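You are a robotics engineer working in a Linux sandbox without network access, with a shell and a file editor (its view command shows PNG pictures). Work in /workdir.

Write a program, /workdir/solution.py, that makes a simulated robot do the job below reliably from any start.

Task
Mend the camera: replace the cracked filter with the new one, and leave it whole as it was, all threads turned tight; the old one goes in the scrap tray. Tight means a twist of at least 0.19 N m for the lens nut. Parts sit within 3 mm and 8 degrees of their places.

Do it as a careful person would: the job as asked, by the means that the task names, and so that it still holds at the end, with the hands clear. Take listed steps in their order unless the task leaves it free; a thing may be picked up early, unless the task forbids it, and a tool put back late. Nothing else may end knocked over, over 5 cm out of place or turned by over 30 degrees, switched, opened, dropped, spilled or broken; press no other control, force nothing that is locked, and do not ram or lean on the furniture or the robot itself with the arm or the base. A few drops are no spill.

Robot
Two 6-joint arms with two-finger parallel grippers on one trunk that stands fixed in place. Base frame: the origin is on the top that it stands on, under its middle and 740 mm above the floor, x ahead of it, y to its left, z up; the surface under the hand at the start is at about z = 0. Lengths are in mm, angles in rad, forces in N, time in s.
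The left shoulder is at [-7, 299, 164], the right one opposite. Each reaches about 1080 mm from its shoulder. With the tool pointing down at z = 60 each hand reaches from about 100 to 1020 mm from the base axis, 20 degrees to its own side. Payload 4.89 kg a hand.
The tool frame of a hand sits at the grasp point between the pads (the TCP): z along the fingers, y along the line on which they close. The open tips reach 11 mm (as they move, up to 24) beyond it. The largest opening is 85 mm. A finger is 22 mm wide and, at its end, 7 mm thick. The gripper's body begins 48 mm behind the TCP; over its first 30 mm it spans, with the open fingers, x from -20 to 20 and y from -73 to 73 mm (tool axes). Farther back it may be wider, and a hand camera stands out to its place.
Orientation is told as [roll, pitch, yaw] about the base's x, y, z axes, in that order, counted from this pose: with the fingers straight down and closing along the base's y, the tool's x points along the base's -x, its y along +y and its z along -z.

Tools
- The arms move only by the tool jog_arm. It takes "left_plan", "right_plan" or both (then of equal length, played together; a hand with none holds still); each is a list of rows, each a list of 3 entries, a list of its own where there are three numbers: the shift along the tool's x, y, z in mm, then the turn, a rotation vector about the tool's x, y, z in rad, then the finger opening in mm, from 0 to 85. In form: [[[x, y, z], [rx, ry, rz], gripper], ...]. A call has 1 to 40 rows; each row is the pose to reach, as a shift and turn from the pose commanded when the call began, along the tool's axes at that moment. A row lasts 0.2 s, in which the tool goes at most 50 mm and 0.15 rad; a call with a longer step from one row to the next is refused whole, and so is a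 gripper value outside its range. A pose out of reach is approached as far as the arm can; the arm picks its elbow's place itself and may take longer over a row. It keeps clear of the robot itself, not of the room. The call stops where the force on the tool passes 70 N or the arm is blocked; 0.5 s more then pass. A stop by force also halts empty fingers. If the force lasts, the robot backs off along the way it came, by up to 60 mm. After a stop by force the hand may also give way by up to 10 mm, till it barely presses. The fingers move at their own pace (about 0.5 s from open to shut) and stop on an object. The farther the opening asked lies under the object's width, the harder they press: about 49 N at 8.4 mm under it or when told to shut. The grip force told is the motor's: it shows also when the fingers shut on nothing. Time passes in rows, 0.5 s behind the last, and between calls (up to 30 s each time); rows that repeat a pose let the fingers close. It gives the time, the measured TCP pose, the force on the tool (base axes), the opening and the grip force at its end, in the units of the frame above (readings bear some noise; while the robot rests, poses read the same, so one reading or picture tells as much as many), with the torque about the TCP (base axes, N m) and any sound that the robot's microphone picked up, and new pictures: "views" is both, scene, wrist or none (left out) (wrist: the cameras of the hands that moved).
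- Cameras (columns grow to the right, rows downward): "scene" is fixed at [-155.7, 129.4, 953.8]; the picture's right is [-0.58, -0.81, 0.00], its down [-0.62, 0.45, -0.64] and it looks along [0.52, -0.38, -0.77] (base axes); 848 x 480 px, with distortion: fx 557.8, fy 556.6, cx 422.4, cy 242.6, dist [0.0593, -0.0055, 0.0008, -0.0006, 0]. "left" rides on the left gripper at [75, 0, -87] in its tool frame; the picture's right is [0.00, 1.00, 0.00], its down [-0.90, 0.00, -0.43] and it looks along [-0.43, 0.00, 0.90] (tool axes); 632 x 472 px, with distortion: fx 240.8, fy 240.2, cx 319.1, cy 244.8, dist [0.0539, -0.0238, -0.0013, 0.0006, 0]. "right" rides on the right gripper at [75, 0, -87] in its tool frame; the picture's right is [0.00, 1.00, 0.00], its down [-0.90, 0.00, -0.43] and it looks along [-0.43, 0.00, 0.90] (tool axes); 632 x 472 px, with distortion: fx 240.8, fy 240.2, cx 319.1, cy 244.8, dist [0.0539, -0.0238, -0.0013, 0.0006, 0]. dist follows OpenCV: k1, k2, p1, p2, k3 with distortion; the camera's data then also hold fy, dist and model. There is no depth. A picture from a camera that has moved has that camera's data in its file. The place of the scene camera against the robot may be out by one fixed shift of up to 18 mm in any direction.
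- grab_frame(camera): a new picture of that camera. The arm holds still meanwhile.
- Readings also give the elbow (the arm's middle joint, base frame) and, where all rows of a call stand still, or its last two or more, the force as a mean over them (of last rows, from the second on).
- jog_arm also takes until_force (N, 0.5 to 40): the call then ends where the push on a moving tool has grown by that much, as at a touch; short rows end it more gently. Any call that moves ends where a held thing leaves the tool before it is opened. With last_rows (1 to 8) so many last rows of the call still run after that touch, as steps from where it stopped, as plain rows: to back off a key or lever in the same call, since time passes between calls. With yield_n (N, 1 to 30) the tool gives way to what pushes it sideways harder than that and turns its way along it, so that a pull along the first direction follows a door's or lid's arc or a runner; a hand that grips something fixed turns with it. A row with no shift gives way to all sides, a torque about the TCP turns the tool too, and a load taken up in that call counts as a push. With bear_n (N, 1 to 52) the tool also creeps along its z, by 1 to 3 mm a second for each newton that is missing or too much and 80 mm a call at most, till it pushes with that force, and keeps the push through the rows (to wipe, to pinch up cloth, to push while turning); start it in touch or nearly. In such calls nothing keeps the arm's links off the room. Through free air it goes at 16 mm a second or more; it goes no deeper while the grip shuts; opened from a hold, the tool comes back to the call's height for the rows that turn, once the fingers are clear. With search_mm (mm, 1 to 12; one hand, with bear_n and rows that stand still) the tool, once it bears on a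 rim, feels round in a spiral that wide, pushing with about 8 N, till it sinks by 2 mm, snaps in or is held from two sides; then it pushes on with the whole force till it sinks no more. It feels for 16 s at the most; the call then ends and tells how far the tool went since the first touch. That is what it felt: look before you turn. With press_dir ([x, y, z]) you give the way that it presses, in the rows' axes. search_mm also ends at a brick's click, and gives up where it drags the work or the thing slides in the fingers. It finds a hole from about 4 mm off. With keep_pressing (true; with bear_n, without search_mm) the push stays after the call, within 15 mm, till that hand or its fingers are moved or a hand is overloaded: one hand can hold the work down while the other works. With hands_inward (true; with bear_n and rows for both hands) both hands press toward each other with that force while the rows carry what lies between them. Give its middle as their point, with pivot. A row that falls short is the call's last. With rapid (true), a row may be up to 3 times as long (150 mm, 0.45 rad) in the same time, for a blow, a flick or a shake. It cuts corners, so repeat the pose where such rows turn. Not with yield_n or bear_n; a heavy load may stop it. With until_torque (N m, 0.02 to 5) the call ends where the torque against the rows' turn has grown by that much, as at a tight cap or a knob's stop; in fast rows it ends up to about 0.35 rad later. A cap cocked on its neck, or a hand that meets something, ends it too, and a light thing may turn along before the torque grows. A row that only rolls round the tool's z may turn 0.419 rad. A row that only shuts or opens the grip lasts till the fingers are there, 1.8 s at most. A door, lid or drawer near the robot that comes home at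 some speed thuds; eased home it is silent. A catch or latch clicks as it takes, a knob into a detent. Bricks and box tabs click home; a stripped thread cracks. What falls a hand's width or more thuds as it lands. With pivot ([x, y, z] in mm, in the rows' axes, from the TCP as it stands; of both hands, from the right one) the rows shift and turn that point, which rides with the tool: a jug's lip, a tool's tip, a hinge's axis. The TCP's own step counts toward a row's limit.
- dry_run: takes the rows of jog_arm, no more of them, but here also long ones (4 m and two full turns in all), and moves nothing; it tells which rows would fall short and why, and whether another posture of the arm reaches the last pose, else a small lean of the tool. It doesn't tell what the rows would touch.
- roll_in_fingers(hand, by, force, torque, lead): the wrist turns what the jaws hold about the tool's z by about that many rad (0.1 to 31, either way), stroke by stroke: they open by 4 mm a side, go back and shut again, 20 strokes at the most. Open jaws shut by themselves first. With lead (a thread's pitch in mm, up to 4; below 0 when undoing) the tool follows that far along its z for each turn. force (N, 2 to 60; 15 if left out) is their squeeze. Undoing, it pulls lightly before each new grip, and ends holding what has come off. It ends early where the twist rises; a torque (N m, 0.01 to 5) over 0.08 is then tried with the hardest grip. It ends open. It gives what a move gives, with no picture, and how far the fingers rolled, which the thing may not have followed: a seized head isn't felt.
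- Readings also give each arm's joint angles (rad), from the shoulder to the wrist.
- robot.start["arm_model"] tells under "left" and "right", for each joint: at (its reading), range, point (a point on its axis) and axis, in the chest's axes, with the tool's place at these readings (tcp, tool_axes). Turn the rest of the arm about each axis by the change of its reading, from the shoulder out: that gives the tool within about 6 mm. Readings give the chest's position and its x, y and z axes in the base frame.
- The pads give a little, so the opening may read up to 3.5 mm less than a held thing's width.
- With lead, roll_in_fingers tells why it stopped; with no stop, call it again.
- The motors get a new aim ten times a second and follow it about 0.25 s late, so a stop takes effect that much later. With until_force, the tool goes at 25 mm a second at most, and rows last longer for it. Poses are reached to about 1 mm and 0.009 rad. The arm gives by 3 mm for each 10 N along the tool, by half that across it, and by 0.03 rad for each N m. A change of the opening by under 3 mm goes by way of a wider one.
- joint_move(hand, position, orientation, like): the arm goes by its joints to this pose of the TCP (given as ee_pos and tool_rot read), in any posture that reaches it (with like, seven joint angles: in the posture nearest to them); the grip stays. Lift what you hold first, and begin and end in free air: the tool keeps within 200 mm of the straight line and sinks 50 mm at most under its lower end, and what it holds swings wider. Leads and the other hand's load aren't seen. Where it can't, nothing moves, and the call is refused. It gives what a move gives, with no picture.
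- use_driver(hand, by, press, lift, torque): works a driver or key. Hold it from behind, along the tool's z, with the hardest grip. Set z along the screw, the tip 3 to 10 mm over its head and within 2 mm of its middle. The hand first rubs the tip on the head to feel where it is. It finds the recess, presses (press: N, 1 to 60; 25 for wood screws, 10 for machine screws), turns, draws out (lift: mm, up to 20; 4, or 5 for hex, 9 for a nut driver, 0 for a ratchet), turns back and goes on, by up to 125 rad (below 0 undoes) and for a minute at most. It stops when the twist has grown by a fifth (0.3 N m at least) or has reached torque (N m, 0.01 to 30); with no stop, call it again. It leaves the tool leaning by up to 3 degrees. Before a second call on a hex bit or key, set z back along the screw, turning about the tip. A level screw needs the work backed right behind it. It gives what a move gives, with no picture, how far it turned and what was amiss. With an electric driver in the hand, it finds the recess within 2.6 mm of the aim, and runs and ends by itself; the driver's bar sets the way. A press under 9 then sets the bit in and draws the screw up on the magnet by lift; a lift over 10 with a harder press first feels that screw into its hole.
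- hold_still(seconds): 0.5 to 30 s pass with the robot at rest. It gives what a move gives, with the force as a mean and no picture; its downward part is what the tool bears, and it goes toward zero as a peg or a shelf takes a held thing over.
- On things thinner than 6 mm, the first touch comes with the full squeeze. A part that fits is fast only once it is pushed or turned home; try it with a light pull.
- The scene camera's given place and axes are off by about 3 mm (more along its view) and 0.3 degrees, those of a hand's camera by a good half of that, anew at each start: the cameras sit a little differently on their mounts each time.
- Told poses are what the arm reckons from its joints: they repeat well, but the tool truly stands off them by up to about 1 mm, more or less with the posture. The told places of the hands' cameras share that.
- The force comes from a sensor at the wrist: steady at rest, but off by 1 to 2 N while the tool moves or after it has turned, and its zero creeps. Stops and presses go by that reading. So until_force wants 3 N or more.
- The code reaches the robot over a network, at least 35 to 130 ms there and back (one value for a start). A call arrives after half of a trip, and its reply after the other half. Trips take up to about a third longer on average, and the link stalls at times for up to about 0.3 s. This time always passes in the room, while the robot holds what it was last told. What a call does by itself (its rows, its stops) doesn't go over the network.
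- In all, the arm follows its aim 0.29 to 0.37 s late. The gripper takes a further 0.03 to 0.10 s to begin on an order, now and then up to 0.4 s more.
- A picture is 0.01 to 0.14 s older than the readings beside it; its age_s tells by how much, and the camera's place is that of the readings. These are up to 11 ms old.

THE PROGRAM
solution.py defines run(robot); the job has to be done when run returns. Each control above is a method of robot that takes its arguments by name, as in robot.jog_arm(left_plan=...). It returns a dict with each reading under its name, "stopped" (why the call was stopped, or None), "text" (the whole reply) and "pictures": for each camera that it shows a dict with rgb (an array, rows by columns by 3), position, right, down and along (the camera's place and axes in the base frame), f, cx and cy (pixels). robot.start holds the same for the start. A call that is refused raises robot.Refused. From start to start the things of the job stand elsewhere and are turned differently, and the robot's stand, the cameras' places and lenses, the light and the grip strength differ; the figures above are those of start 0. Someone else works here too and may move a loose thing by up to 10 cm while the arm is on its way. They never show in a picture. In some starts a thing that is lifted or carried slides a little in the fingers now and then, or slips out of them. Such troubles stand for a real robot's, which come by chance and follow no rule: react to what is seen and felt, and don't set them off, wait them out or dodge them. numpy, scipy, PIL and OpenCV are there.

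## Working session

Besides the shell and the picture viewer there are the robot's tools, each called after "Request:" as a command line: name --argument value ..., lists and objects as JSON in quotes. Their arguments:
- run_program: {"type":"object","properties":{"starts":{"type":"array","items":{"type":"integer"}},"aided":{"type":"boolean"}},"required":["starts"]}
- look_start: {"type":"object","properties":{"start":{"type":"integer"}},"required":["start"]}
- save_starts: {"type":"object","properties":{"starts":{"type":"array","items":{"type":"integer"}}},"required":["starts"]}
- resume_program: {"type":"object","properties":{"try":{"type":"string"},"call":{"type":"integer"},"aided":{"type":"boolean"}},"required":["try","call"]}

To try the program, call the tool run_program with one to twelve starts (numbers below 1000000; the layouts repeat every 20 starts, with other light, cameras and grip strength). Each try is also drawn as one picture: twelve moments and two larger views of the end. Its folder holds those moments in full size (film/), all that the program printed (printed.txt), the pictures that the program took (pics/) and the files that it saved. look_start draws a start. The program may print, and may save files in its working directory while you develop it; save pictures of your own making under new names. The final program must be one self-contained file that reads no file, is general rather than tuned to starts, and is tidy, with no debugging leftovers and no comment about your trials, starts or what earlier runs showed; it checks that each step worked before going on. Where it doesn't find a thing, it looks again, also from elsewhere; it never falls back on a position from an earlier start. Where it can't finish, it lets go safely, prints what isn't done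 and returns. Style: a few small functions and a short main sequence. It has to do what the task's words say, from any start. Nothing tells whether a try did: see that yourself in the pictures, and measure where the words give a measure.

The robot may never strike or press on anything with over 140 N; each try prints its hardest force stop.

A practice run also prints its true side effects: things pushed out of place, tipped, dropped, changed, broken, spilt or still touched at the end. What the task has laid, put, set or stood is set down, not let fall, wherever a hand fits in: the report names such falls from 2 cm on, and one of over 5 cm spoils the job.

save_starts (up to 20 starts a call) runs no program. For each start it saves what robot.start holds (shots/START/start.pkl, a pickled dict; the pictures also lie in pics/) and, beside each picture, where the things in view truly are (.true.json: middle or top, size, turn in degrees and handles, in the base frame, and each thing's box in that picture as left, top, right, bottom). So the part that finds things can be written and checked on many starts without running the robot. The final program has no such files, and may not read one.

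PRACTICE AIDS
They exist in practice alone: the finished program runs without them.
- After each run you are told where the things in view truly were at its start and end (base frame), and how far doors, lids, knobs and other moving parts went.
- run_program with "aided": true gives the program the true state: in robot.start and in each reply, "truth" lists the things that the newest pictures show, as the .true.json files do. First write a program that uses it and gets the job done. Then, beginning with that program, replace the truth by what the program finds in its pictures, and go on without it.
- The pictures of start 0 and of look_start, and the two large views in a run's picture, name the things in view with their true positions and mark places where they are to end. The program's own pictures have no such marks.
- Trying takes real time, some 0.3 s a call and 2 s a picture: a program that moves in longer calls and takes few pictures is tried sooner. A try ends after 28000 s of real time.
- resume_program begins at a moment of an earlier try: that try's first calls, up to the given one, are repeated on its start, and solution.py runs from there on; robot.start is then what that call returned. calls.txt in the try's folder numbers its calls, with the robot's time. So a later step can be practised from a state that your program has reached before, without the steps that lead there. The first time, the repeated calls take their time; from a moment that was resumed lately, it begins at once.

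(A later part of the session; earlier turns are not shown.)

```bash
cd /workdir && ls && cat mk.sh && cat src/p0_head.py src/p1_vision.py
```

```text
__pycache__
dev
dump.py
mk.sh
pics
runs
shots
solution.py
src
src_old
start0
#!/bin/bash
cd /workdir; cat src/p0_head.py src/p1_vision.py src/p2_hand.py src/p3_job.py "$@" > solution.py; python3 -m py_compile solution.py && wc -l solution.py
"""Mend the camera: swap its cracked filter for the new one and screw it together again.

Lengths are in mm and angles in rad, in the robot's base frame. A pose is [x, y, z, yaw];
that of a part is told at the middle of its foot.
"""
from dataclasses import dataclass
from itertools import islice, product

import cv2
import numpy as np
from scipy import ndimage
from scipy.optimize import least_squares
from scipy.spatial.transform import Rotation

# The things of the job; the long side of each lies along its own y.
FOOT_SIZE, BODY_SIZE, STUD_SIZE = (100, 190, 8), (66, 146, 58), (12, 12, 94)
NUT_SIZE, FILTER_SIZE = (26, 26, 15), (34, 34, 14)
PLATE_SIZE, BARREL_SIZE = (52, 138, 21), (36, 36, 59)
BORE_RADIUS, NUT_FACE_RADIUS, GLASS_RADIUS = 3.2, 12.6, 13.2
STUD_OFFSET, FILTER_Z, BLOCK_Z, NUT_Z = 56, 58, 59, 80
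THREAD_LENGTH, THREAD_PITCH = 6, 1.0
FALLEN_BARREL_Z, FALLEN_BARREL_DIP = 19, np.radians(12)
TRAY_SIZE, TRAY_WALL = (90, 110, 22), 4
LEAFLET_WIDTH, LEAFLET_LENGTH, LEAFLET_LEAN = 420, 297, np.radians(27)
WORK_DEPTH = 400  # no part of a hand is to go farther than this beyond the camera

# Twists in N m; the job asks for 0.19.
TIGHTENING_TWIST, PROOF_TWIST, UNDOING_TWIST = 0.3, 0.26, 0.8

# The robot: its trunk as (place, size), and each arm's way to where it waits.
TRUNK = [((0, 0), (84, 84, 80)), ((0, 0), (50, 104, 32)), ((-17, 0), (166, 50, 114)), ((-70, 0), (90, 24, 900))]
SHOULDER_SIZE, SHOULDER_KEEP_OFF = (136, 136, 240), 225
WAY_ASIDE = {
    "left": [(370, 330, 390, 0), (380, 560, 390, 0.5), (200, 770, 380, 1.2), (-100, 770, 380, 2),
             (-390, 640, 380, 2.6)],
    "right": [(370, -330, 390, 0), (380, -560, 390, -0.5), (230, -760, 380, -1.2), (-150, -850, 380, -2.1)],
}
TOOL_DOWN = np.diag([-1.0, 1.0, -1.0])
HIGH_Z, CLEAR_Z, DETOUR_X, MEETING_Y = 390, 250, 190, 60
EASY_YAW = -1.2  # about the middle of the left wrist's range at the camera
LEEWAY = 10  # how far the hand's generous spheres may overlap things while it feels its way to a grip
APPROACH_GAP, RELEASE_GAP, SQUEEZE = 14, 10, 8.5
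ATTEMPTS = 9


class Trouble(Exception):
    """A step has not worked."""


class WrongHand(Trouble):
    """A step needs the other hand."""


# ---------------------------------------------------------------- geometry

def wrap(angle, period=2 * np.pi):
    return (angle + period / 2) % period - period / 2


def turn(yaw, pitch=0.0, tilt=0.0):
    return Rotation.from_euler("yzx", [pitch, yaw, tilt]).as_matrix()


def apart(a, b):
    """Distance between two places as seen from above."""
    return float(np.hypot(a[0] - b[0], a[1] - b[1]))


def mismatch(a, b):
    """Distance between two poses, with a turn counted as it would show at the studs."""
    return np.linalg.norm(np.subtract(a, b) * [1, 1, 1, STUD_OFFSET])


def shifted(pose, by):
    """The pose shifted along its own axes."""
    return np.r_[pose[:3] + turn(pose[3]) @ by, pose[3]]


def raised(pose, by):
    return shifted(pose, [0, 0, by])


def at_height(pose, z):
    return raised(pose, z - pose[2])


def level_grid(centre, z, reach, step):
    """Points of a level square round a place; rows run along x and columns along y."""
    steps = np.arange(-int(reach / step), int(reach / step) + 1) * step
    x, y = np.meshgrid(centre[0] + steps, centre[1] + steps, indexing="ij")
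    return np.stack([x, y, np.full(x.shape, float(z))], -1)


@dataclass
class Box:
    centre: np.ndarray
    axes: np.ndarray
    half: np.ndarray

    @staticmethod
    def standing(pose, size):
        return Box(raised(pose, size[2] / 2)[:3], turn(pose[3]), np.array(size) / 2)

    def distance(self, points):
        """Signed distance of points from the box."""
        over = np.abs((points - self.centre) @ self.axes) - self.half
        return np.linalg.norm(np.maximum(over, 0), axis=-1) + np.minimum(over.max(-1), 0)

    def entry(self, start, end):
        """The share of a straight way that lies before the box; 1 if the way is free."""
        along = (end - start) @ self.axes + 1e-9
        into, out = np.sort(((self.centre - start) @ self.axes + [self.half, -self.half]) / along, axis=0)
        return into.max() if 0 < into.max() < min(out.min(), 1) else 1.0


# ---------------------------------------------------------------- seeing

class View:
    """A hand camera's picture with its geometry, and the cues that the finders use."""

    def __init__(self, picture, tcp, tool_axes, opening, mount):
        self.lens, self.tcp, self.tool_axes, self.opening = picture, tcp, tool_axes, opening
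        self.remount(mount)
        rgb = cv2.GaussianBlur(np.asarray(picture["rgb"], np.float32), (0, 0), 0.7) + 6
        white = np.median(rgb[rgb.min(2) >= np.percentile(rgb.min(2), 70)], axis=0)
        red, green, blue = np.moveaxis(rgb / white, 2, 0)
        self.grey = (red + green + blue) / 3
        self.teal = np.maximum(green - red - np.abs(green - blue), 0)
        self.red = (red - np.maximum(green, blue)) / self.grey
        self.blue = (blue - np.maximum(red, green)) / self.grey

    def remount(self, mount):
        """Place the camera by its position and rotation vector in the tool's frame."""
        self.eye = self.tcp + self.tool_axes @ mount[:3]
        self.axes = self.tool_axes @ Rotation.from_rotvec(mount[3:]).as_matrix()

    def pixels(self, points):
        x, y, z = np.moveaxis((points - self.eye) @ self.axes, -1, 0)
        x, y = x / np.maximum(z, 5), y / np.maximum(z, 5)
        k1, k2, p1, p2, k3 = self.lens["dist"]
        r2 = np.minimum(x * x + y * y, 3)
        gain = 1 + r2 * (k1 + r2 * (k2 + r2 * k3)) + np.clip(2 * (p1 * y + p2 * x), -0.1, 0.1)
        return np.stack([self.lens["cx"] + self.lens["f"] * (x * gain + p2 * r2),
                         self.lens["cy"] + self.lens["fy"] * (y * gain + p1 * r2)], -1)

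    def rays(self, pixels):
        lens = self.lens
        matrix = np.array([[lens["f"], 0, lens["cx"]], [0, lens["fy"], lens["cy"]], [0, 0, 1]])
        flat = cv2.undistortPoints(pixels, matrix, np.array(lens["dist"], float))
        return np.c_[flat[:, 0], np.ones(len(flat))] @ self.axes.T

    def pixel_size(self, pose):
        return np.linalg.norm(pose[:3] - self.eye) / self.lens["f"]

    def sample(self, cue, points):
        """The cue's values at a two-dimensional array of points."""
        where = self.pixels(points).astype(np.float32)
        return cv2.remap(cue, where, None, cv2.INTER_LINEAR, borderMode=cv2.BORDER_REPLICATE)

    def shows(self, points):
        """Which points lie in the picture, ahead of the fingers or between them."""
        gap = [[13, -self.opening / 2, 22], [13, self.opening / 2, 22], [20, 0, -40]]
        (left, tips), (right, _), (_, palm) = self.pixels(self.tcp + gap @ self.tool_axes.T).astype(int)
        mask = np.zeros_like(self.grey)
        mask[2:tips, 2:-2] = mask[tips:palm, left:right] = 1
        return self.sample(mask, points) > 0.99


@dataclass
class Outline:
    """Edge points of a part, with outward normals and the cue that changes across them."""
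    points: np.ndarray
    normals: np.ndarray
    cue: str
    rises: int  # 1 if the cue rises outward, -1 if it falls, 0 if it may do either
    far_side_only: bool = False

    @staticmethod
    def circle(radius, z, cue, rises):
        angles = np.linspace(0, 2 * np.pi, 60, endpoint=False)
        normals = np.c_[np.cos(angles), np.sin(angles), 0 * angles]
        return Outline(normals * radius + [0, 0, z], normals, cue, rises)

    @staticmethod
    def dark_ends(size):
        x, y, z = size[0] / 2, size[1] / 2, size[2]
        sides = [[s * x, t, z, s, 0, 0] for s in (1, -1) for t in np.arange(2 - y, y - 1) if abs(t) > y - 18]
        ends = [[t, s * y, z, 0, s, 0] for s in (1, -1) for t in np.arange(3 - x, x - 2, 2)]
        return Outline(*np.hsplit(np.array(sides + ends), 2), "grey", 1, far_side_only=True)

    def offsets(self, view, pose, reach):
        """How far out each edge point really shows, how clearly, and how the pose would move it."""
        arms, normals = self.points @ turn(pose[3]).T, self.normals @ turn(pose[3]).T
        sights = pose[:3] + arms - view.eye
        away = np.sum(sights * normals, 1)
        steps = np.arange(-reach, reach, view.pixel_size(pose) / 5)
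        profiles = view.sample(getattr(view, self.cue), pose[:3] + arms[:, None] + steps[:, None] * normals[:, None])
        if self.cue == "grey":
            profiles /= profiles.mean(1, keepdims=True)
        slopes = 5 * ndimage.gaussian_filter1d(profiles, 3, axis=1, order=1, mode="nearest")
        slopes = slopes * self.rises if self.rises else np.abs(slopes)
        clearness = np.clip(slopes.max(1) / 0.022, 0, 1) ** 2
        effect = np.c_[normals[:, :2], -away / sights[:, 2], np.cross(arms, normals)[:, 2]]
        used = (away > 0) | (not self.far_side_only)
        return steps[slopes.argmax(1)][used], clearness[used], effect[used]

    def fit(self, view, pose, reach, free=(1, 1, 0, 1)):
        """Lay the outline on the picture's edges. Gives the pose, and the share of it that fits."""
        pose, pixel = np.array(pose, float), view.pixel_size(pose)
        stiffness = np.diag(np.where(free, 0.01, 1e12))
        for tolerance in np.geomspace(reach, 0.8 * pixel, 6):
            offsets, clearness, effect = self.offsets(view, pose, tolerance + 2 * pixel)
            weighted = effect.T * clearness / (1 + (offsets / tolerance) ** 2) ** 2
            change = np.linalg.solve(weighted @ effect + stiffness, weighted @ offsets)
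            pose += change
        return pose, np.mean(clearness * (np.abs(offsets - effect @ change) < 0.3 + 0.6 * pixel))


BORE = Outline.circle(BORE_RADIUS, NUT_SIZE[2], "grey", 1)
NUT_FACE = Outline.circle(NUT_FACE_RADIUS, NUT_SIZE[2], "grey", 0)
GLASS = Outline.circle(GLASS_RADIUS, FILTER_SIZE[2], "teal", -1)
PLATE = Outline.dark_ends(PLATE_SIZE)


def ring(inner, outer):
    radius = np.linalg.norm(level_grid((0, 0), 0, outer, 1), axis=-1)
    return ((radius >= inner) & (radius <= outer)).astype(np.uint8)


def mean_under(image, mask):
    return cv2.filter2D(image, -1, mask / mask.sum())


def peaks(score, grid, least, spacing):
    """Points of the grid where the score has a high enough peak, the best first."""
    score = score + np.linspace(0, 1e-9, score.size).reshape(score.shape)  # a flat top counts once
    tops = (score == ndimage.maximum_filter(score, spacing)) & (score > least)
    return grid[tops][np.argsort(-score[tops])][:20]


def find_nuts(view, around, reach):
    """Nuts with their foot as high as `around`: a dark bore in an even face."""
    grid = level_grid(around, around[2] + NUT_SIZE[2], reach + 12, 1.0)
    grey = view.sample(view.grey, grid)
    score = 1 - mean_under(cv2.erode(grey, None), ring(0, 3.5)) / cv2.erode(cv2.blur(grey, (3, 3)), ring(6, 9))
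    fits = [BORE.fit(view, [x, y, around[2], 0], 1.2) for x, y, _ in peaks(score * view.shows(grid), grid, 0.2, 9)]
    return [pose for pose, share in fits if share > 0.7 and NUT_FACE.fit(view, pose, 1.2)[1] > 0.48]


def is_upside_down(view, pose):
    """Whether a nut shows its collar in place of an even face."""
    face = view.sample(view.grey, level_grid(pose, pose[2] + NUT_SIZE[2], 10, 1.0))[ring(5.5, 10) > 0]
    return face.std() > 0.14 * face.mean()


def find_filters(view, around, reach):
    """Filters with their foot as high as `around`: a teal disc of the right size."""
    grid = level_grid(around, around[2] + FILTER_SIZE[2], reach + 20, 2.0)
    teal = np.minimum(view.sample(view.teal, grid), 0.3)
    score = mean_under(teal, ring(0, 6.5)) - 2 * mean_under(teal, ring(8.5, 10))
    fits = [GLASS.fit(view, [x, y, around[2], 0], 3) for x, y, _ in peaks(score * view.shows(grid), grid, 0.07, 13)]
    return [pose for pose, share in fits if share > 0.55]


def is_cracked(view, pose):
    """Whether thin, pale lines stand out of a filter's glass."""
    grey = view.sample(view.grey, level_grid(pose, pose[2] + FILTER_SIZE[2], 10, 0.5))
    lines = cv2.morphologyEx(grey, cv2.MORPH_TOPHAT, ring(0, 4)) / grey
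    return np.percentile(lines[ring(0, 20) > 0], 90) > 0.09


def find_dark_oblongs(view, around, reach, size):
    """Rough poses of dark boxes on a lighter ground, the best first."""
    grid, kernel = level_grid(around, around[2] + size[2], reach + 90, 3.0), level_grid((0, 0), 1, 105, 3.0)
    grey, shown = view.sample(view.grey, grid), view.shows(grid)
    ground = cv2.blur(cv2.morphologyEx(grey, cv2.MORPH_CLOSE, np.ones((41, 41), np.uint8)), (21, 21))
    dark = np.clip(3.2 - 4 * grey / ground, 0, 1)
    yaws, scores = np.radians(np.arange(-90, 90, 5)), []
    for yaw in yaws:
        outside = Box.standing([0, 0, 0, yaw], size).distance(kernel)
        scores.append(mean_under(dark * shown, outside < 0) - mean_under(dark, (outside > 5) & (outside < 22)))
    grid[..., 2] = yaws[np.argmax(scores, 0)]
    return [np.array([x, y, around[2], yaw]) for x, y, yaw in peaks(np.max(scores, 0), grid, 0.3, 25)]


def is_colourless(view, pose):
    return abs(np.median(view.sample(view.red, level_grid(pose, pose[2] + PLATE_SIZE[2], 24, 2.0)))) < 0.18


def find_blocks(view, around, reach):
    """Lens blocks with their foot as high as `around`, by the outline of the plate."""
    rough = [PLATE.fit(view, pose, 10)[0] for pose in find_dark_oblongs(view, around, reach, PLATE_SIZE)]
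    fits = [PLATE.fit(view, pose, 3) for pose in [around] + rough if is_colourless(view, pose)]
    return [np.r_[pose[:3], around[3] + wrap(pose[3] - around[3], np.pi)] for pose, share in fits if share > 0.7]


def find_discs_on_edge(view, around, reach):
    """Nuts or filters that stand on their rim: spots that are darker than all round them."""
    grid = level_grid(around, around[2] + 12, reach + 30, 2.0)
    grey = cv2.blur(view.sample(view.grey, grid), (3, 3))
    score = 1 - mean_under(grey, ring(0, 6)) / cv2.erode(grey, ring(14, 15))
    return [np.array([x, y, around[2], 0]) for x, y, _ in peaks(score * view.shows(grid), grid, 0.1, 13)]


def find_blocks_on_edge(view, around, reach):
    """Lens blocks that lie on their side: poses of the barrel at its red ring, with x toward the plate."""
    plates = find_dark_oblongs(view, around, reach, (20, PLATE_SIZE[1], PLATE_SIZE[0] / 2))
    sides = [shifted(plate + [0, 0, 0, yaw], [-30, 0, FALLEN_BARREL_Z])
             for plate in plates if is_colourless(view, plate) for yaw in (0, np.pi)]
    return [side for side in sides if view.sample(view.red, level_grid(side, BARREL_SIZE[0], 14, 1.0)).max() > 0.3]


def find_trays(view, around, reach):
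    """The red tray, if all of it is in view."""
    grid = level_grid(around, around[2] + TRAY_SIZE[2] - TRAY_WALL, reach + 80, 2.0)
    red = ndimage.binary_opening((view.sample(view.red, grid) > 0.3) & view.shows(grid), iterations=2)
    labels, count = ndimage.label(red)
    frames = [cv2.minAreaRect(grid[labels == label + 1][:, :2].astype(np.float32)) for label in range(count)]
    return [np.array([x, y, around[2], np.radians(angle + 90 * (a > b))])
            for (x, y), (a, b), angle in frames if np.abs(np.sort([a, b]) - TRAY_SIZE[:2]).max() < 16]


def find_cameras(view, around, reach):
    """Rough poses of the whole camera: a dark box with blue sides."""
    return [pose for pose in find_dark_oblongs(view, around, reach, BODY_SIZE)
            if np.mean(view.sample(view.blue, level_grid(pose, BODY_SIZE[2], 80, 2.0)) > 0.2) > 0.02]


def agreed(poses):
    """The pose that most of the sightings agree on; None if fewer than three do."""
    alike = max(([other for other in poses if apart(other, pose) < 20] for pose in poses), key=len, default=[])
    if len(alike) < 3:
        return None
    return np.r_[np.median(alike, axis=0)[:3], np.angle(sum(np.exp(1j * pose[3]) for pose in alike))]


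def matched_points(first, second):
    """Points in space of the corners that show in two views taken a little apart."""
    images = [np.clip(view.grey * 160, 0, 255).astype(np.uint8) for view in (first, second)]
    corners = cv2.goodFeaturesToTrack(images[0], 700, 0.01, 4)
    moved, tracked, _ = cv2.calcOpticalFlowPyrLK(*images, corners, None, winSize=(13, 13), maxLevel=4)
    a, b = first.rays(corners), second.rays(moved)
    across, base = np.cross(a, b), second.eye - first.eye
    size = np.maximum(np.linalg.norm(across, axis=1), 1e-6)
    points = first.eye + a * (np.sum(np.cross(base, b) * across, 1) / size ** 2)[:, None]
    return points[(tracked[:, 0] == 1) & (np.abs(across @ base) / size < 2)]


def find_leaflets(views):
    """The leaning leaflet as a box behind its printed face, from a row of views."""
    points = np.vstack([matched_points(a, b) for a, b in zip(views, views[1:]) if apart(a.eye, b.eye) < 100])
    points = points[(points[:, 2] > 15) & (points[:, 2] < LEAFLET_LENGTH)]
    face = []
    for yaw in np.radians(np.arange(-60, 60)):
        local = points @ turn(yaw, LEAFLET_LEAN)
        near = np.abs(local[:, 0, None] - local[::5, 0]) < 5
        if near.size and near.sum(0).max() > len(face):
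            face, axes = local[near[:, near.sum(0).argmax()]], turn(yaw, LEAFLET_LEAN)
    if len(face) < 80:
        return []
    across, depth = np.sort(face[:, 1]), np.median(face[:, 0])
    ends = np.searchsorted(across, across + LEAFLET_WIDTH)
    first = np.argmax(ends - np.arange(len(across)))
    right, left = across[first], across[ends[first] - 1]
    centre = [depth + 27, (left + right) / 2, depth * np.tan(LEAFLET_LEAN) + LEAFLET_LENGTH / 2]
    return [Box(axes @ centre, axes, np.array([30, LEAFLET_WIDTH + 10 - (left - right) / 2, LEAFLET_LENGTH / 2]))]


def find_bare_table(views, around):
    """Rows of [x, y, radius]: how far the table is bare round each of many places."""
    grid = level_grid(around, 0, 420, 4.0)
    bare = np.zeros(grid.shape[:2], bool)
    for view in views:
        grey = view.sample(cv2.blur(view.grey, (3, 3)), grid)
        labels, _ = ndimage.label((cv2.dilate(grey, None) < 1.12 * cv2.erode(grey, None)) & view.shows(grid))
        bare |= labels == np.bincount(labels[labels > 0]).argmax()
    grid[..., 2] = 4.0 * ndimage.distance_transform_edt(bare)
    return grid[::3, ::3].reshape(-1, 3)


def stud_pose(camera, side, z):
    return shifted(camera, [0, side * STUD_OFFSET, z])


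def calibrate(views, camera, mount):
    """From turned views of both nuts: where the camera stands and how the hand's own is mounted."""
    seen = [(view, side, view.pixels(raised(NUT_FACE.fit(view, nut, 1.2)[0], NUT_SIZE[2])[:3]))
            for view, side in product(views, (1, -1))
            for nut in find_nuts(view, stud_pose(camera, side, NUT_Z), 10)[:1]]

    def misses(change):
        for view in views:
            view.remount(mount + change[4:])
        pixels = [view.pixels(stud_pose(camera + change[:4], side, NUT_Z + NUT_SIZE[2])[:3]) - pixel
                  for view, side, pixel in seen]
        return np.r_[np.ravel(pixels) / 0.3, change[2] / 0.5, change[4:7] / 3, change[7:] / 0.004]

    best = least_squares(misses, np.zeros(10), x_scale="jac", loss="soft_l1")
    if np.sum(np.abs(best.fun[:2 * len(seen)]) < 3) < 3 * len(views):
        raise Trouble("the nuts do not show where the camera should have them")
    return camera + best.x[:4], mount + best.x[4:]
```

```bash
cd /workdir && cat src/p2_hand.py
```

```text
# ---------------------------------------------------------------- the things and the hands

@dataclass(eq=False)
class Kind:
    """A sort of thing: its boxes, how it is found, and how wide and how high it is gripped."""
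    sizes: tuple
    find: object
    outline: Outline = None
    width: float = 0.0
    grip_z: float = 0.0
    find_on_edge: object = None


NUT = Kind((NUT_SIZE,), find_nuts, BORE, NUT_SIZE[0], 26, find_discs_on_edge)
FILTER = Kind((FILTER_SIZE,), find_filters, GLASS, FILTER_SIZE[0], 28.5, find_discs_on_edge)
BLOCK = Kind((PLATE_SIZE, BARREL_SIZE), find_blocks, PLATE, BARREL_SIZE[0], 51, find_blocks_on_edge)
TRAY = Kind(((*TRAY_SIZE[:2], TRAY_WALL),), find_trays)


@dataclass(eq=False)
class Thing:
    kind: Kind
    pose: np.ndarray  # where it was last known to be
    seat: np.ndarray = None  # its place in the camera
    cracked: bool = False

    def boxes(self):
        boxes = [Box.standing(self.pose, size) for size in self.kind.sizes]
        if self.kind is TRAY:
            x, y, z = TRAY_SIZE
            for side in (0.5, -0.5):
                boxes.append(Box.standing(shifted(self.pose, [side * (x - TRAY_WALL), 0, 0]), (TRAY_WALL, y, z)))
                boxes.append(Box.standing(shifted(self.pose, [0, side * (y - TRAY_WALL), 0]), (x, TRAY_WALL, z)))
        return boxes


class Hand:
    """An arm with its gripper and camera, and the thing that it holds."""

    def __init__(self, robot, side):
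        self.robot, self.side, self.reply = robot, side, robot.start
        self.sign = 1 if side == "left" else -1
        self.shoulder = np.add(robot.start["chest position"], robot.start["arm_model"][side]["point"][0])[:2]
        self.opening, self.tilt = 85.0, 0.0  # the tilt is about the base's x
        self.load, self.hang = None, None  # what is held, and its pose as seen from the hand's
        picture = robot.start["pictures"][side]
        axes = self.axes.T @ np.transpose([picture[name] for name in ("right", "down", "along")])
        self.mount = np.r_[(picture["position"] - self.pose[:3]) @ self.axes, Rotation.from_matrix(axes).as_rotvec()]

    def reads(self, name):
        return self.reply[f"{self.side}_{name}"]

    @property
    def axes(self):
        return Rotation.from_euler("xyz", self.reads("tool_rot")).as_matrix() @ TOOL_DOWN

    @property
    def pose(self):
        """The tool's pose, with a yaw that counts whole turns of the wrist."""
        joints = self.reads("joint angles")
        wound = self.sign * (joints[-1] - joints[0])
        return np.r_[self.reads("ee_pos"), wound + wrap(np.arctan2(-self.axes[0, 1], -self.axes[0, 0]) - wound)]

    def row(self, pose, share=1.0):
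        spin = Rotation.from_matrix(self.axes.T @ turn(pose[3], tilt=self.tilt) @ TOOL_DOWN).as_rotvec()
        if spin[2] * (pose[3] - self.pose[3]) > 1:
            spin *= 1 - 2 * np.pi / np.linalg.norm(spin)
        shift = (pose[:3] - self.pose[:3]) @ self.axes
        return [(share * shift).tolist(), (share * spin).tolist(), float(self.opening)]

    def reaches(self, way):
        plan = {f"{self.side}_plan": [self.row(pose) for pose in way]}
        return "every row is in reach" in self.robot.dry_run(**plan)["text"]

    def jog(self, rows, **options):
        self.reply = self.robot.jog_arm(**{f"{self.side}_plan": rows}, **options)
        if self.load:
            self.load.pose = shifted(self.pose, self.hang[:3]) + [0, 0, 0, self.hang[3]]
            if self.reads("gripper_width") < self.load.kind.width - 6:
                self.load = None
                raise Trouble("it slipped out of the fingers")

    def stay(self, rows=1, **options):
        self.jog([[[0, 0, 0], [0, 0, 0], float(self.opening)]] * rows, **options)

    def head_for(self, goal, step=45.0, **options):
        """Move in a straight line, as far as the call goes."""
        length, angle = np.linalg.norm(self.row(goal)[:2], axis=1)
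        count = 1 + int(max(min(length / step, 38), angle / 0.14))
        rows = [self.row(goal, (index + 1) / count) for index in range(count)]
        self.jog(rows + rows[-1:], **options)

    def go(self, goal, within=5.0, **options):
        """Move in a straight line, and make sure of arriving."""
        for _ in range(3):
            self.head_for(goal, **options)
            if mismatch(goal, self.pose) < within or self.reply["stopped"]:
                break
        if mismatch(goal, self.pose) > 5:
            raise Trouble("the hand was stopped on its way")

    def creep(self, goal, **options):
        self.go(goal, step=5.0, until_force=9, **options)

    def lift(self):
        self.go(raised(self.pose, 24), step=5.0, until_force=15)

    def offer(self, tilt, yaw):
        """Lean the hand toward the other one and bring it to where they meet."""
        self.tilt, (x, far, z, _) = -self.sign * tilt, WAY_ASIDE[self.side][0]
        self.go([x, far, z, self.sign * yaw])
        self.go([x, self.sign * MEETING_Y, z, self.sign * yaw], within=0.8)

    def look(self):
        self.stay(views="wrist")
        picture = self.reply["pictures"][self.side]
        return View(picture, self.pose[:3], self.axes, self.reads("gripper_width"), self.mount)

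    def set_fingers(self, opening):
        self.opening = opening
        self.stay()

    def hold(self, thing):
        """Shut the fingers on a thing, check its width, and note how it hangs."""
        self.set_fingers(thing.kind.width - SQUEEZE)
        if abs(self.reads("gripper_width") - thing.kind.width) > 3.5:
            self.set_fingers(thing.kind.width + APPROACH_GAP)
            raise Trouble("it is not between the fingers")
        self.load = thing
        self.note_hang(thing.pose)

    def note_hang(self, load_pose):
        self.load.pose, offset = load_pose, load_pose - self.pose
        askew = wrap(offset[3] + EASY_YAW) - EASY_YAW if self.load.kind is BLOCK else 0
        self.hang = np.r_[offset[:3] @ turn(self.pose[3]), askew]

    def note_slide(self):
        """See how far the load has slid down in the fingers. Tells whether it hangs as before."""
        view, outline, before = self.look(), self.load.kind.outline, self.load.pose
        fits = [outline.fit(view, raised(before, -drop), 1.5, free=(0, 0, 1, 1)) for drop in range(0, 16, 3)]
        pose, share = max(fits, key=lambda fit: fit[1])
        if share > 0.45:
            self.note_hang(pose)
        return share > 0.45 and mismatch(pose, before) < 1.5

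    def pose_for(self, load_pose):
        """The hand's pose that puts its load at the given one; the fingers keep a load midway."""
        return shifted(load_pose - [0, 0, 0, self.hang[3]], self.hang[:3] * [-1, 0, -1])

    def release(self):
        width, self.load = self.load.kind.width, None
        self.set_fingers(width + RELEASE_GAP)

    def roll(self, sense, force, torque):
        """Turn a nut along its thread, on (1) or off (-1). Tells whether that came to an end."""
        self.reply = self.robot.roll_in_fingers(
            hand=self.side, by=31 * sense, lead=THREAD_PITCH * sense, force=force, torque=torque)
        return bool(self.reply["stopped"])

    def spheres(self, poses):
        """Centres and radii of spheres that cover hand, load and wrist, at each of the poses."""
        gap = (self.load.kind.width + APPROACH_GAP if self.load else self.opening) / 2
        finger = [(x, gap + 4, z, 6) for x in (-6, 6) for z in (-17, -6)]
        finger += [(0, gap + 8, 10, 12), (0, gap + 18, 32, 17), (0, gap + 25, 55, 19), (0, 54, 72, 21)]
        balls = [(x, side * y, z, radius) for x, y, z, radius in finger for side in (1, -1)]
        balls += [(0, 0, 70, 28), (0, 0, 110, 42), (0, 0, 170, 48), (0, 0, 242, 60),
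                  (-80, 0, 100, 23), (-55, 0, 112, 18), (45, 0, 98, 26)]
        if self.load:
            width, length, _ = self.load.kind.sizes[0]
            balls += [(*shifted(self.hang, [0, end * (length - width), 12])[:3], 0.6 * width) for end in (-0.5, 0, 0.5)]
        x, y, z, radii = np.transpose(balls)
        place = poses[:, :1] + 1j * poses[:, 1:2]
        arm = place - complex(*self.shoulder)
        heading = np.angle(arm) + self.sign * np.arcsin(127 / np.maximum(np.abs(arm), 127))
        wrist = np.exp(1j * heading) * (-100 + 1j * self.sign * np.array([0, 70, 140]))
        level = place + np.c_[np.exp(1j * poses[:, 3:]) * (x + 1j * y), wrist]
        return np.stack([level.real, level.imag, poses[:, 2:3] + np.r_[z, 242, 242, 242]], -1), np.r_[radii, 60, 60, 65]


# ---------------------------------------------------------------- finding a way

class Bench:
    """What stands where, and which hand is at work."""

    def __init__(self, robot):
        self.left, self.right = Hand(robot, "left"), Hand(robot, "right")
        self.hand, self.idle = self.left, self.right
        self.fixed = [Box.standing([*place, 0, 0], size) for place, size in TRUNK]
        self.fixed += [Box.standing([*hand.shoulder, 0, 0], SHOULDER_SIZE) for hand in (self.left, self.right)]
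        self.camera, self.bare_table, self.things = None, None, {}
        self.mishaps = 0  # in the present step; each makes the hand come at things from another side

    def boxes(self, but=None):
        standing = [thing for thing in self.things.values() if thing not in (but, self.hand.load)]
        return self.fixed + [box for thing in standing for box in thing.boxes()]

    def in_sight(self, view, point, but=None):
        return all(box.entry(view.eye, point[:3]) > 0.97 for box in self.boxes(but))

    def unexplained(self, view, poses, gap, but=None):
        """Those of the poses that are in sight and that far from all known things."""
        return [pose for pose in poses
                if self.in_sight(view, pose, but) and all(box.distance(pose[:3]) > gap for box in self.boxes(but))]

    def ground(self, place, thing):
        """The height at which a thing would rest at this place."""
        if thing.seat is not None and apart(place, thing.seat) < 6:
            return thing.seat[2]
        above, below = at_height(place, HIGH_Z)[:3], at_height(place, 0)[:3]
        return HIGH_Z * (1 - min(box.entry(above, below) for box in self.boxes(thing)))

    def room(self, poses, but=None, hand=None):
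        """The least gap between a hand and what stands around, at each of the poses."""
        hand = hand or self.hand
        centres, radii = hand.spheres(poses)
        gaps = [(box.distance(centres) - radii).min(-1) for box in self.boxes(but)]
        return np.min(gaps + [np.linalg.norm(poses[:, :2] - hand.shoulder, axis=1) - SHOULDER_KEEP_OFF], axis=0)

    def route(self, goal, but=None):
        """Corners of a way that goes up, across at the lowest free height, and down to the goal."""
        start, tight = self.hand.pose, []
        lowest = max(start[2], goal[2])
        ways = [[start, goal], [start, np.r_[DETOUR_X, start[1:]], np.r_[DETOUR_X, goal[1:]], goal]]
        for z, way in product(np.arange(lowest, max(lowest, 330) + 1, 15), ways):
            corners = [at_height(corner, z) for corner in way]
            path = np.vstack([np.linspace(a, b, 40) for a, b in zip(corners, corners[1:])])
            tight.append((20 * min(self.room(path, but).min(), 12) - 0.3 * z - 10 * len(way), corners + [goal]))
        return max(tight, key=lambda option: option[0])[1]

    def travel(self, goal):
        for corner in self.route(goal):
            if not np.allclose(corner, self.hand.pose, rtol=0, atol=[2, 2, 4, 0.02]):
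                self.hand.go(corner)

    def roomiest(self, poses, but=None, least=0, plenty=20):
        """Of poses in order of liking, one that has room and is in reach; None if there is none."""
        room = self.room(np.array(poses), but)
        for index in np.argsort(np.arange(len(poses)) - np.minimum(room, plenty), kind="stable"):
            if room[index] > least and self.hand.reaches(self.route(poses[index], but)):
                return poses[index]
        return None

    def turned(self, pose):
        """The pose at each yaw that suits the hand, in twelfths of a turn, in order of liking."""
        twelfth = np.pi / 6
        steps = np.roll((0, -1, 1, -2, 2, -3, 3, -4, -5, -6, 4, -7), -self.mishaps)
        return [np.r_[pose[:3], wrap(pose[3], twelfth) + self.hand.sign * step * twelfth] for step in steps]

    def free_spot(self):
        """A bare place nearby for the load, with room for this hand and for the left one."""
        hand, (x, y, bare) = self.hand, self.bare_table.T
        nearby = (x > 70) & (x < self.camera[0] + 170) & (abs(y - self.camera[1]) < 315)
        in_reach = np.linalg.norm(self.bare_table[:, :2] - self.left.shoulder, axis=1) > 290
        table = self.bare_table[(bare > 20) & nearby & in_reach]
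        places, options = table[:, :2], []
        margin = table[:, 2] - hand.load.kind.sizes[0][1] / 4
        for spot in self.turned(np.zeros(4))[:7]:
            poses = hand.pose_for(spot + [0, 0, 0, hand.hang[3]]) + np.c_[places, np.zeros_like(places)]
            room = np.min([self.room(poses, hand=user) for user in {hand, self.left}] + [margin], axis=0)
            score = 10 * np.minimum(room, 40) - np.linalg.norm(places - hand.pose[:2], axis=1) - 20 * abs(spot[3])
            options.append((score.max(), np.r_[places[score.argmax()], 0, spot[3] + hand.hang[3]]))
        return max(options, key=lambda option: option[0])[1]

    def hand_over(self):
        """Pass the load to the idle hand, which takes a nut by its other face and a fallen block end on."""
        giver, taker, thing = self.hand, self.idle, self.hand.load
        if thing.kind is BLOCK:
            tilt, grip_z = FALLEN_BARREL_DIP, FALLEN_BARREL_Z
        else:
            tilt, grip_z = np.pi / 2, NUT_SIZE[2] - NUT.grip_z
            giver.note_slide()
        taker.opening = thing.kind.width + APPROACH_GAP + 6
        giver.offer(tilt, np.copysign(np.pi / 2, np.cos(giver.hang[3])))
        taker.offer(np.pi / 2, 0)
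        grip = giver.pose[:3] + turn(giver.pose[3], tilt=giver.tilt) @ [giver.hang[0], 0, giver.hang[2] + grip_z]
        taker.creep(np.r_[grip, 0], within=0.8)
        thing.pose = np.r_[raised(taker.pose, -thing.kind.grip_z)[:3], np.pi / 2]
        taker.hold(thing)
        giver.release()
        giver.go(giver.pose - np.r_[60 * giver.axes[:, 2], 0], step=15.0)

    def part_hands(self):
        """Draw the hands apart, point them down, and send the idle one aside."""
        for hand, way in ((self.hand, WAY_ASIDE[self.hand.side][:1]), (self.idle, WAY_ASIDE[self.idle.side])):
            if hand.tilt:
                hand.go(np.r_[way[0][:3], hand.pose[3]])
                hand.tilt = 0.0
            for corner in way:
                hand.go(corner)

    def change_hands(self):
        """Fetch the idle arm, pass it any load, and send the other one aside."""
        self.hand.head_for(at_height(self.hand.pose, HIGH_Z))
        self.hand.go(WAY_ASIDE[self.hand.side][0])
        for corner in WAY_ASIDE[self.idle.side][-2::-1]:
            self.idle.go(corner)
        if self.hand.load:
            self.hand_over()
        self.hand, self.idle = self.idle, self.hand
        self.part_hands()
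```

```bash
cd /workdir && cat src/p3_job.py
```

```text
# ---------------------------------------------------------------- looking for things

def sighted(bench, view, thing, reach=None):
    """Look for a thing round its last known place in one view, and note where it is."""
    found, reach = [], reach or 220 + apart(view.tcp, thing.pose)
    for level in (0, FILTER_Z, NUT_Z):
        for rough in thing.kind.find(view, at_height(thing.pose, level), reach):
            ground = 0 if thing.kind is TRAY else bench.ground(rough, thing)
            if abs(ground - level) < 10 and bench.in_sight(view, raised(rough, thing.kind.sizes[0][2] + 10), thing):
                found += thing.kind.find(view, at_height(rough, ground), 5)[:1]
    if thing.kind is FILTER:
        found = [pose for pose in found if is_cracked(view, pose) == thing.cracked]
    if found:
        thing.pose = min(found, key=lambda pose: apart(pose, thing.pose))
    return bool(found)


def look_around(bench, thing):
    """Views from over the thing's last known place first, then from all over the table."""
    x, y = thing.pose[:2]
    lattice = product(np.arange(bench.camera[0] + 150, -50, -130), range(-450, 451, 150), [CLEAR_Z], [0])
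    first = bench.ground(thing.pose, thing) + thing.kind.sizes[0][1] + 110
    for lookout in [(x, y, first, 0), (x, y, 300, 0)] + sorted(lattice, key=lambda place: apart(place, (x, y))):
        pose = bench.roomiest(bench.turned(lookout))
        if pose is not None:
            bench.travel(pose)
            yield bench.hand.look()


def locate(bench, thing):
    if not any(sighted(bench, view, thing) for view in look_around(bench, thing)):
        raise Trouble("it is nowhere to be seen")


def survey(bench):
    """Look over the table from high up until the camera shows at one place in several views."""
    views, fixed = [], bench.fixed
    for lanes in ((120, -90), (15, -200), (230, 60)):
        for y, sense in zip(lanes, (-1, 1)):
            for x in (180, 240, 300, 360)[::sense]:
                bench.hand.go((x, y, HIGH_Z, 0))
                views.append(bench.hand.look())
        bench.fixed = fixed + find_leaflets(views)
        camera = agreed([pose for view in views
                         for pose in bench.unexplained(view, find_cameras(view, [*view.eye[:2], 0], 300), 40)])
        if camera is not None:
            return views, camera
    raise Trouble("the camera is nowhere to be seen")


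def measure_camera(bench, rough):
    hand = bench.hand
    for lift in (0, 20, 45):
        views = []
        for yaw, z in ((np.pi / 2, 175), (np.pi / 4, 150), (0, 150), (-np.pi / 4, 150), (-np.pi / 2, 175)):
            bench.travel(rough + [0, 0, z + lift, yaw])
            views.append(hand.look())
        try:
            bench.camera, hand.mount = calibrate(views, rough, hand.mount)
            return
        except Trouble as trouble:
            print(f"Looking again: {trouble}.")
    raise Trouble("the camera cannot be measured")


def take_stock(bench):
    """Clear the right arm away, then find the camera with its parts, the new filter and the tray."""
    for hand in (bench.right, bench.left):
        hand.go(at_height(hand.pose, HIGH_Z))
    bench.part_hands()
    views, rough = survey(bench)
    measure_camera(bench, rough)
    camera = bench.camera
    bench.bare_table = find_bare_table(views, camera)
    bench.fixed += [Box.standing(camera, FOOT_SIZE), Box.standing(camera, BODY_SIZE),
                    Box.standing(shifted(camera, [WORK_DEPTH + 500, 0, 0]), (1000, 2000, 1000))]
    bench.fixed += [Box.standing(stud_pose(camera, side, 0), STUD_SIZE) for side in (1, -1)]
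    for name, kind, seat in (("left nut", NUT, stud_pose(camera, 1, NUT_Z)),
                             ("right nut", NUT, stud_pose(camera, -1, NUT_Z)),
                             ("lens block", BLOCK, raised(camera, BLOCK_Z)),
                             ("cracked filter", FILTER, raised(camera, FILTER_Z))):
        bench.things[name] = Thing(kind, seat, seat, cracked=kind is FILTER)
    for name, kind, seat in (("scrap tray", TRAY, None), ("new filter", FILTER, raised(camera, FILTER_Z))):
        thing = Thing(kind, camera, seat)
        if not any(sighted(bench, view, thing, reach=450) for view in reversed(views)):
            locate(bench, thing)
        bench.things[name] = thing


# ---------------------------------------------------------------- the steps of the job

def grip_pose(bench, thing, choices=12):
    """A pose in which the hand can take a thing; the lens block is best taken square."""
    poses = bench.turned(raised(thing.pose, thing.kind.grip_z))
    if thing.kind is BLOCK:
        poses.sort(key=lambda pose: round(abs(wrap(pose[3] - thing.pose[3], np.pi)), 2))
    least, plenty = -LEEWAY - 3 * bench.mishaps, 4 if thing.kind is BLOCK else 20
    grip = bench.roomiest(poses[:choices], thing, least, plenty)
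    if grip is None:
        raise WrongHand("this hand cannot get at it")
    return grip


def right_disc(bench, thing):
    """Take a disc on edge by its rim, and let go of it leaning, so that it settles on a face."""
    hand, width = bench.hand, thing.kind.width
    grip = grip_pose(bench, thing)
    bench.travel(raised(grip, 45))
    for yaw in (grip[3], grip[3] - np.copysign(np.pi / 2, grip[3])):
        hand.set_fingers(width + 24)
        hand.creep(np.r_[grip[:3], yaw])
        hand.set_fingers(SQUEEZE)
        if hand.reads("gripper_width") > width - 4:
            break
    lifted = np.r_[grip[:2], grip[2] + 12, -hand.sign * np.pi / 2]
    hand.creep(raised(hand.pose, 12))
    hand.tilt = (-0.75, 0.75)[bench.room(lifted + [[0, 70, 0, 0], [0, -70, 0, 0]], thing).argmax()]
    hand.creep(lifted)
    hand.head_for(raised(lifted, -20), step=3.0, until_force=5)
    hand.set_fingers(width + 24)


def right_block(bench, block):
    """Take a fallen lens block by its barrel and pass it to the other hand."""
    hand, grip = bench.hand, grip_pose(bench, block, choices=2)
    bench.travel(raised(grip, 45))
    hand.creep(at_height(grip, FILTER.grip_z))
    hand.hold(block)
    bench.change_hands()


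def put_right(bench, thing, views):
    """Look through the views for a thing that lies on its side, and turn it onto a face."""
    find, around = thing.kind.find_on_edge, at_height(thing.pose, 0)
    pose = agreed([pose for view in views for pose in bench.unexplained(view, find(view, around, 220), 6, thing)])
    if pose is None:
        raise Trouble("it is nowhere to be seen")
    thing.pose = at_height(pose, 0)
    (right_block if thing.kind is BLOCK else right_disc)(bench, thing)


def unscrew(bench, nut, stud):
    hand, grip = bench.hand, raised(stud, NUT.grip_z) - [0, 0, 0, np.pi / 2]
    bench.travel(raised(grip, 45))
    hand.creep(grip, within=0.6)
    for _ in range(6):
        if hand.roll(-1, 30, UNDOING_TWIST) and hand.reads("gripper_width") < NUT.width + 2:
            nut.pose = raised(hand.pose, -NUT.grip_z)
            hand.hold(nut)
            return hand.lift()
        hand.go(at_height(grip, hand.pose[2]), within=0.6)
    raise Trouble("it does not come off its thread")


def approach(bench, thing):
    """Look at a thing from close by and put the fingers round it. Tells whether it is still there."""
    hand, grip = bench.hand, grip_pose(bench, thing)
    bench.travel(raised(grip, 45))
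    if not sighted(bench, hand.look(), thing, reach=10) or apart(thing.pose, grip) > 15:
        return False
    grip[:2] = thing.pose[:2]
    hand.go(raised(grip, 42))
    hand.creep(grip, within=0.6)
    return True


def pick(bench, thing):
    hand = bench.hand
    hand.hold(thing)
    view = hand.look()
    pose, share = thing.kind.outline.fit(view, thing.pose, 3)
    if share < 0.45:
        raise Trouble("it does not lie true between the fingers")
    hand.note_hang(pose)
    hand.lift()
    if thing.kind is NUT and is_upside_down(view, pose):
        print("Turning the nut over.")
        bench.change_hands()


def take(bench, thing):
    """Find a thing, unscrew it if it is on a stud, and lift it clear."""
    bench.hand.opening = thing.kind.width + APPROACH_GAP
    last_known, views = thing.pose, []
    for view in islice(look_around(bench, thing), 6 + 3 * bench.mishaps):
        if sighted(bench, view, thing):
            stud = stud_pose(bench.camera, np.sign(thing.pose[1] - bench.camera[1]), NUT_Z)
            if thing.kind is NUT and apart(stud, thing.pose) < 6:
                return unscrew(bench, thing, stud)
            if approach(bench, thing):
                return pick(bench, thing)
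            thing.pose = last_known
        views.append(view)
    put_right(bench, thing, views)
    raise Trouble("it lay on its side")


def set_down(bench, place, fitting=False):
    """Carry the load to a place and lower it until it rests there; feel for the way into a fit."""
    hand = bench.hand
    bench.travel(raised(hand.pose_for(place), 34))
    if not hand.note_slide() and fitting:
        raise Trouble("it has shifted in the fingers")
    hand.go(raised(hand.pose_for(place), 26), within=0.5)
    hand.head_for(raised(hand.pose_for(place), -6), step=3.0, until_force=5)
    if hand.load.pose[2] > place[2] + 1.8:
        hand.note_slide()
    if hand.load.pose[2] > place[2] + 1.8 and fitting:
        hand.stay(rows=4, bear_n=8, search_mm=4)
    if abs(hand.load.pose[2] - place[2]) > (2.5 if fitting else 13):
        hand.go(raised(hand.pose, 26))
        raise Trouble("it does not come to rest at the right height")
    hand.release()


def confirm(bench, thing, place, within):
    """Lift the hand, and see that the thing stays at its place."""
    hand = bench.hand
    hand.go(raised(hand.pose, 48))
    pose, share = thing.kind.outline.fit(hand.look(), at_height(thing.pose, place[2]), 3)
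    if share < 0.5 or apart(pose, place) > within:
        raise Trouble("it does not sit in its place")
    thing.pose = pose


def put_aside(bench, thing):
    spot = bench.free_spot()
    set_down(bench, spot)
    confirm(bench, thing, spot, 10)


def put_in_tray(bench, thing):
    hand, tray = bench.hand, bench.things["scrap tray"]
    locate(bench, tray)
    above = bench.roomiest(bench.turned([*tray.pose[:2], TRAY_WALL + thing.kind.grip_z + 15, 0]), but=tray)
    if above is None:
        raise WrongHand("this hand cannot get at the tray")
    set_down(bench, at_height(above, TRAY_WALL))
    confirm(bench, thing, at_height(above, TRAY_WALL), 10)
    locate(bench, tray)
    if np.any(np.abs((thing.pose - tray.pose)[:3] @ turn(tray.pose[3])) > np.divide(TRAY_SIZE, 2) - [15, 15, 0]):
        raise Trouble("it is not in the tray")


def insert(bench, thing, place):
    if bench.hand is not bench.left:
        raise WrongHand("only the left hand has measured the camera")
    set_down(bench, place, fitting=True)


def put_in_place(bench, thing):
    insert(bench, thing, thing.seat)
    confirm(bench, thing, thing.seat, 2.2)


def bears_twist(hand):
    """Twist a nut on in small steps. Tells whether the wrist felt the proof twist."""
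    slack, twists = hand.reads("torque")[2], [0, 0]
    hand.set_fingers(0)
    while len(twists) < 26 and np.mean(twists[-3:]) < PROOF_TWIST:
        hand.jog([[[0, 0, 0], [0, 0, 0.025], 0]])
        twists.append(hand.reads("torque")[2] - slack)
    hand.set_fingers(NUT.width + RELEASE_GAP)
    return np.mean(twists[-3:]) >= PROOF_TWIST


def screw_tight(bench, nut):
    hand, grip = bench.hand, raised(nut.seat, NUT.grip_z)
    insert(bench, nut, raised(nut.seat, THREAD_LENGTH))
    hand.go(raised(grip, THREAD_LENGTH), within=0.6)
    for _ in range(5):
        if hand.roll(1, 15, TIGHTENING_TWIST):
            break
        hand.go(at_height(grip, max(hand.pose[2], grip[2])), within=0.6)
    hand.go(grip, within=0.6)
    tight = bears_twist(hand)
    hand.go(raised(grip, 20))
    nut.pose, share = NUT_FACE.fit(hand.look(), raised(nut.seat, 1), 3, free=(0, 0, 1, 0))
    if not tight or share < 0.4 or abs(nut.pose[2] - nut.seat[2]) > 2:
        raise Trouble("it is not screwed home")


def let_go(bench):
    """Leave the hand empty and clear, with whatever it held set down."""
    hand = bench.hand
    try:
        if apart(bench.idle.pose, WAY_ASIDE[bench.idle.side][-1]) > 50:
            bench.part_hands()
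        if hand.load:
            put_aside(bench, hand.load)
    except Trouble:
        if hand.load:
            hand.head_for(at_height(hand.pose, hand.load.kind.grip_z), step=4.0, until_force=5)
            hand.release()
    hand.tilt = 0.0
    hand.head_for(at_height(hand.pose, max(hand.pose[2], CLEAR_Z)))


def carry_out(bench, name, step):
    """Take a thing and do a step with it; after a mishap, begin again from where it then lies."""
    hand = bench.left
    for attempt in range(ATTEMPTS):
        bench.mishaps = attempt
        try:
            if bench.hand is not hand:
                bench.change_hands()
            take(bench, bench.things[name])
            return step(bench, bench.things[name])
        except Trouble as trouble:
            print(f"The {name}: {trouble}.")
            let_go(bench)
            if isinstance(trouble, WrongHand):
                hand = bench.idle
    raise Trouble(f"too many mishaps with the {name}")


def run(robot):
    bench = Bench(robot)
    steps = [("left nut", put_aside), ("right nut", put_aside), ("lens block", put_aside),
             ("cracked filter", put_in_tray), ("new filter", put_in_place), ("lens block", put_in_place),
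             ("left nut", screw_tight), ("right nut", screw_tight)]
    try:
        take_stock(bench)
        while steps:
            carry_out(bench, *steps[0])
            steps.pop(0)
        print("The camera is mended.")
    except (Trouble, robot.Refused) as trouble:
        print(f"Giving up: {trouble}. Not done:",
              "; ".join(f"{name}, {step.__name__.replace('_', ' ')}" for name, step in steps))
    let_go(bench)
```

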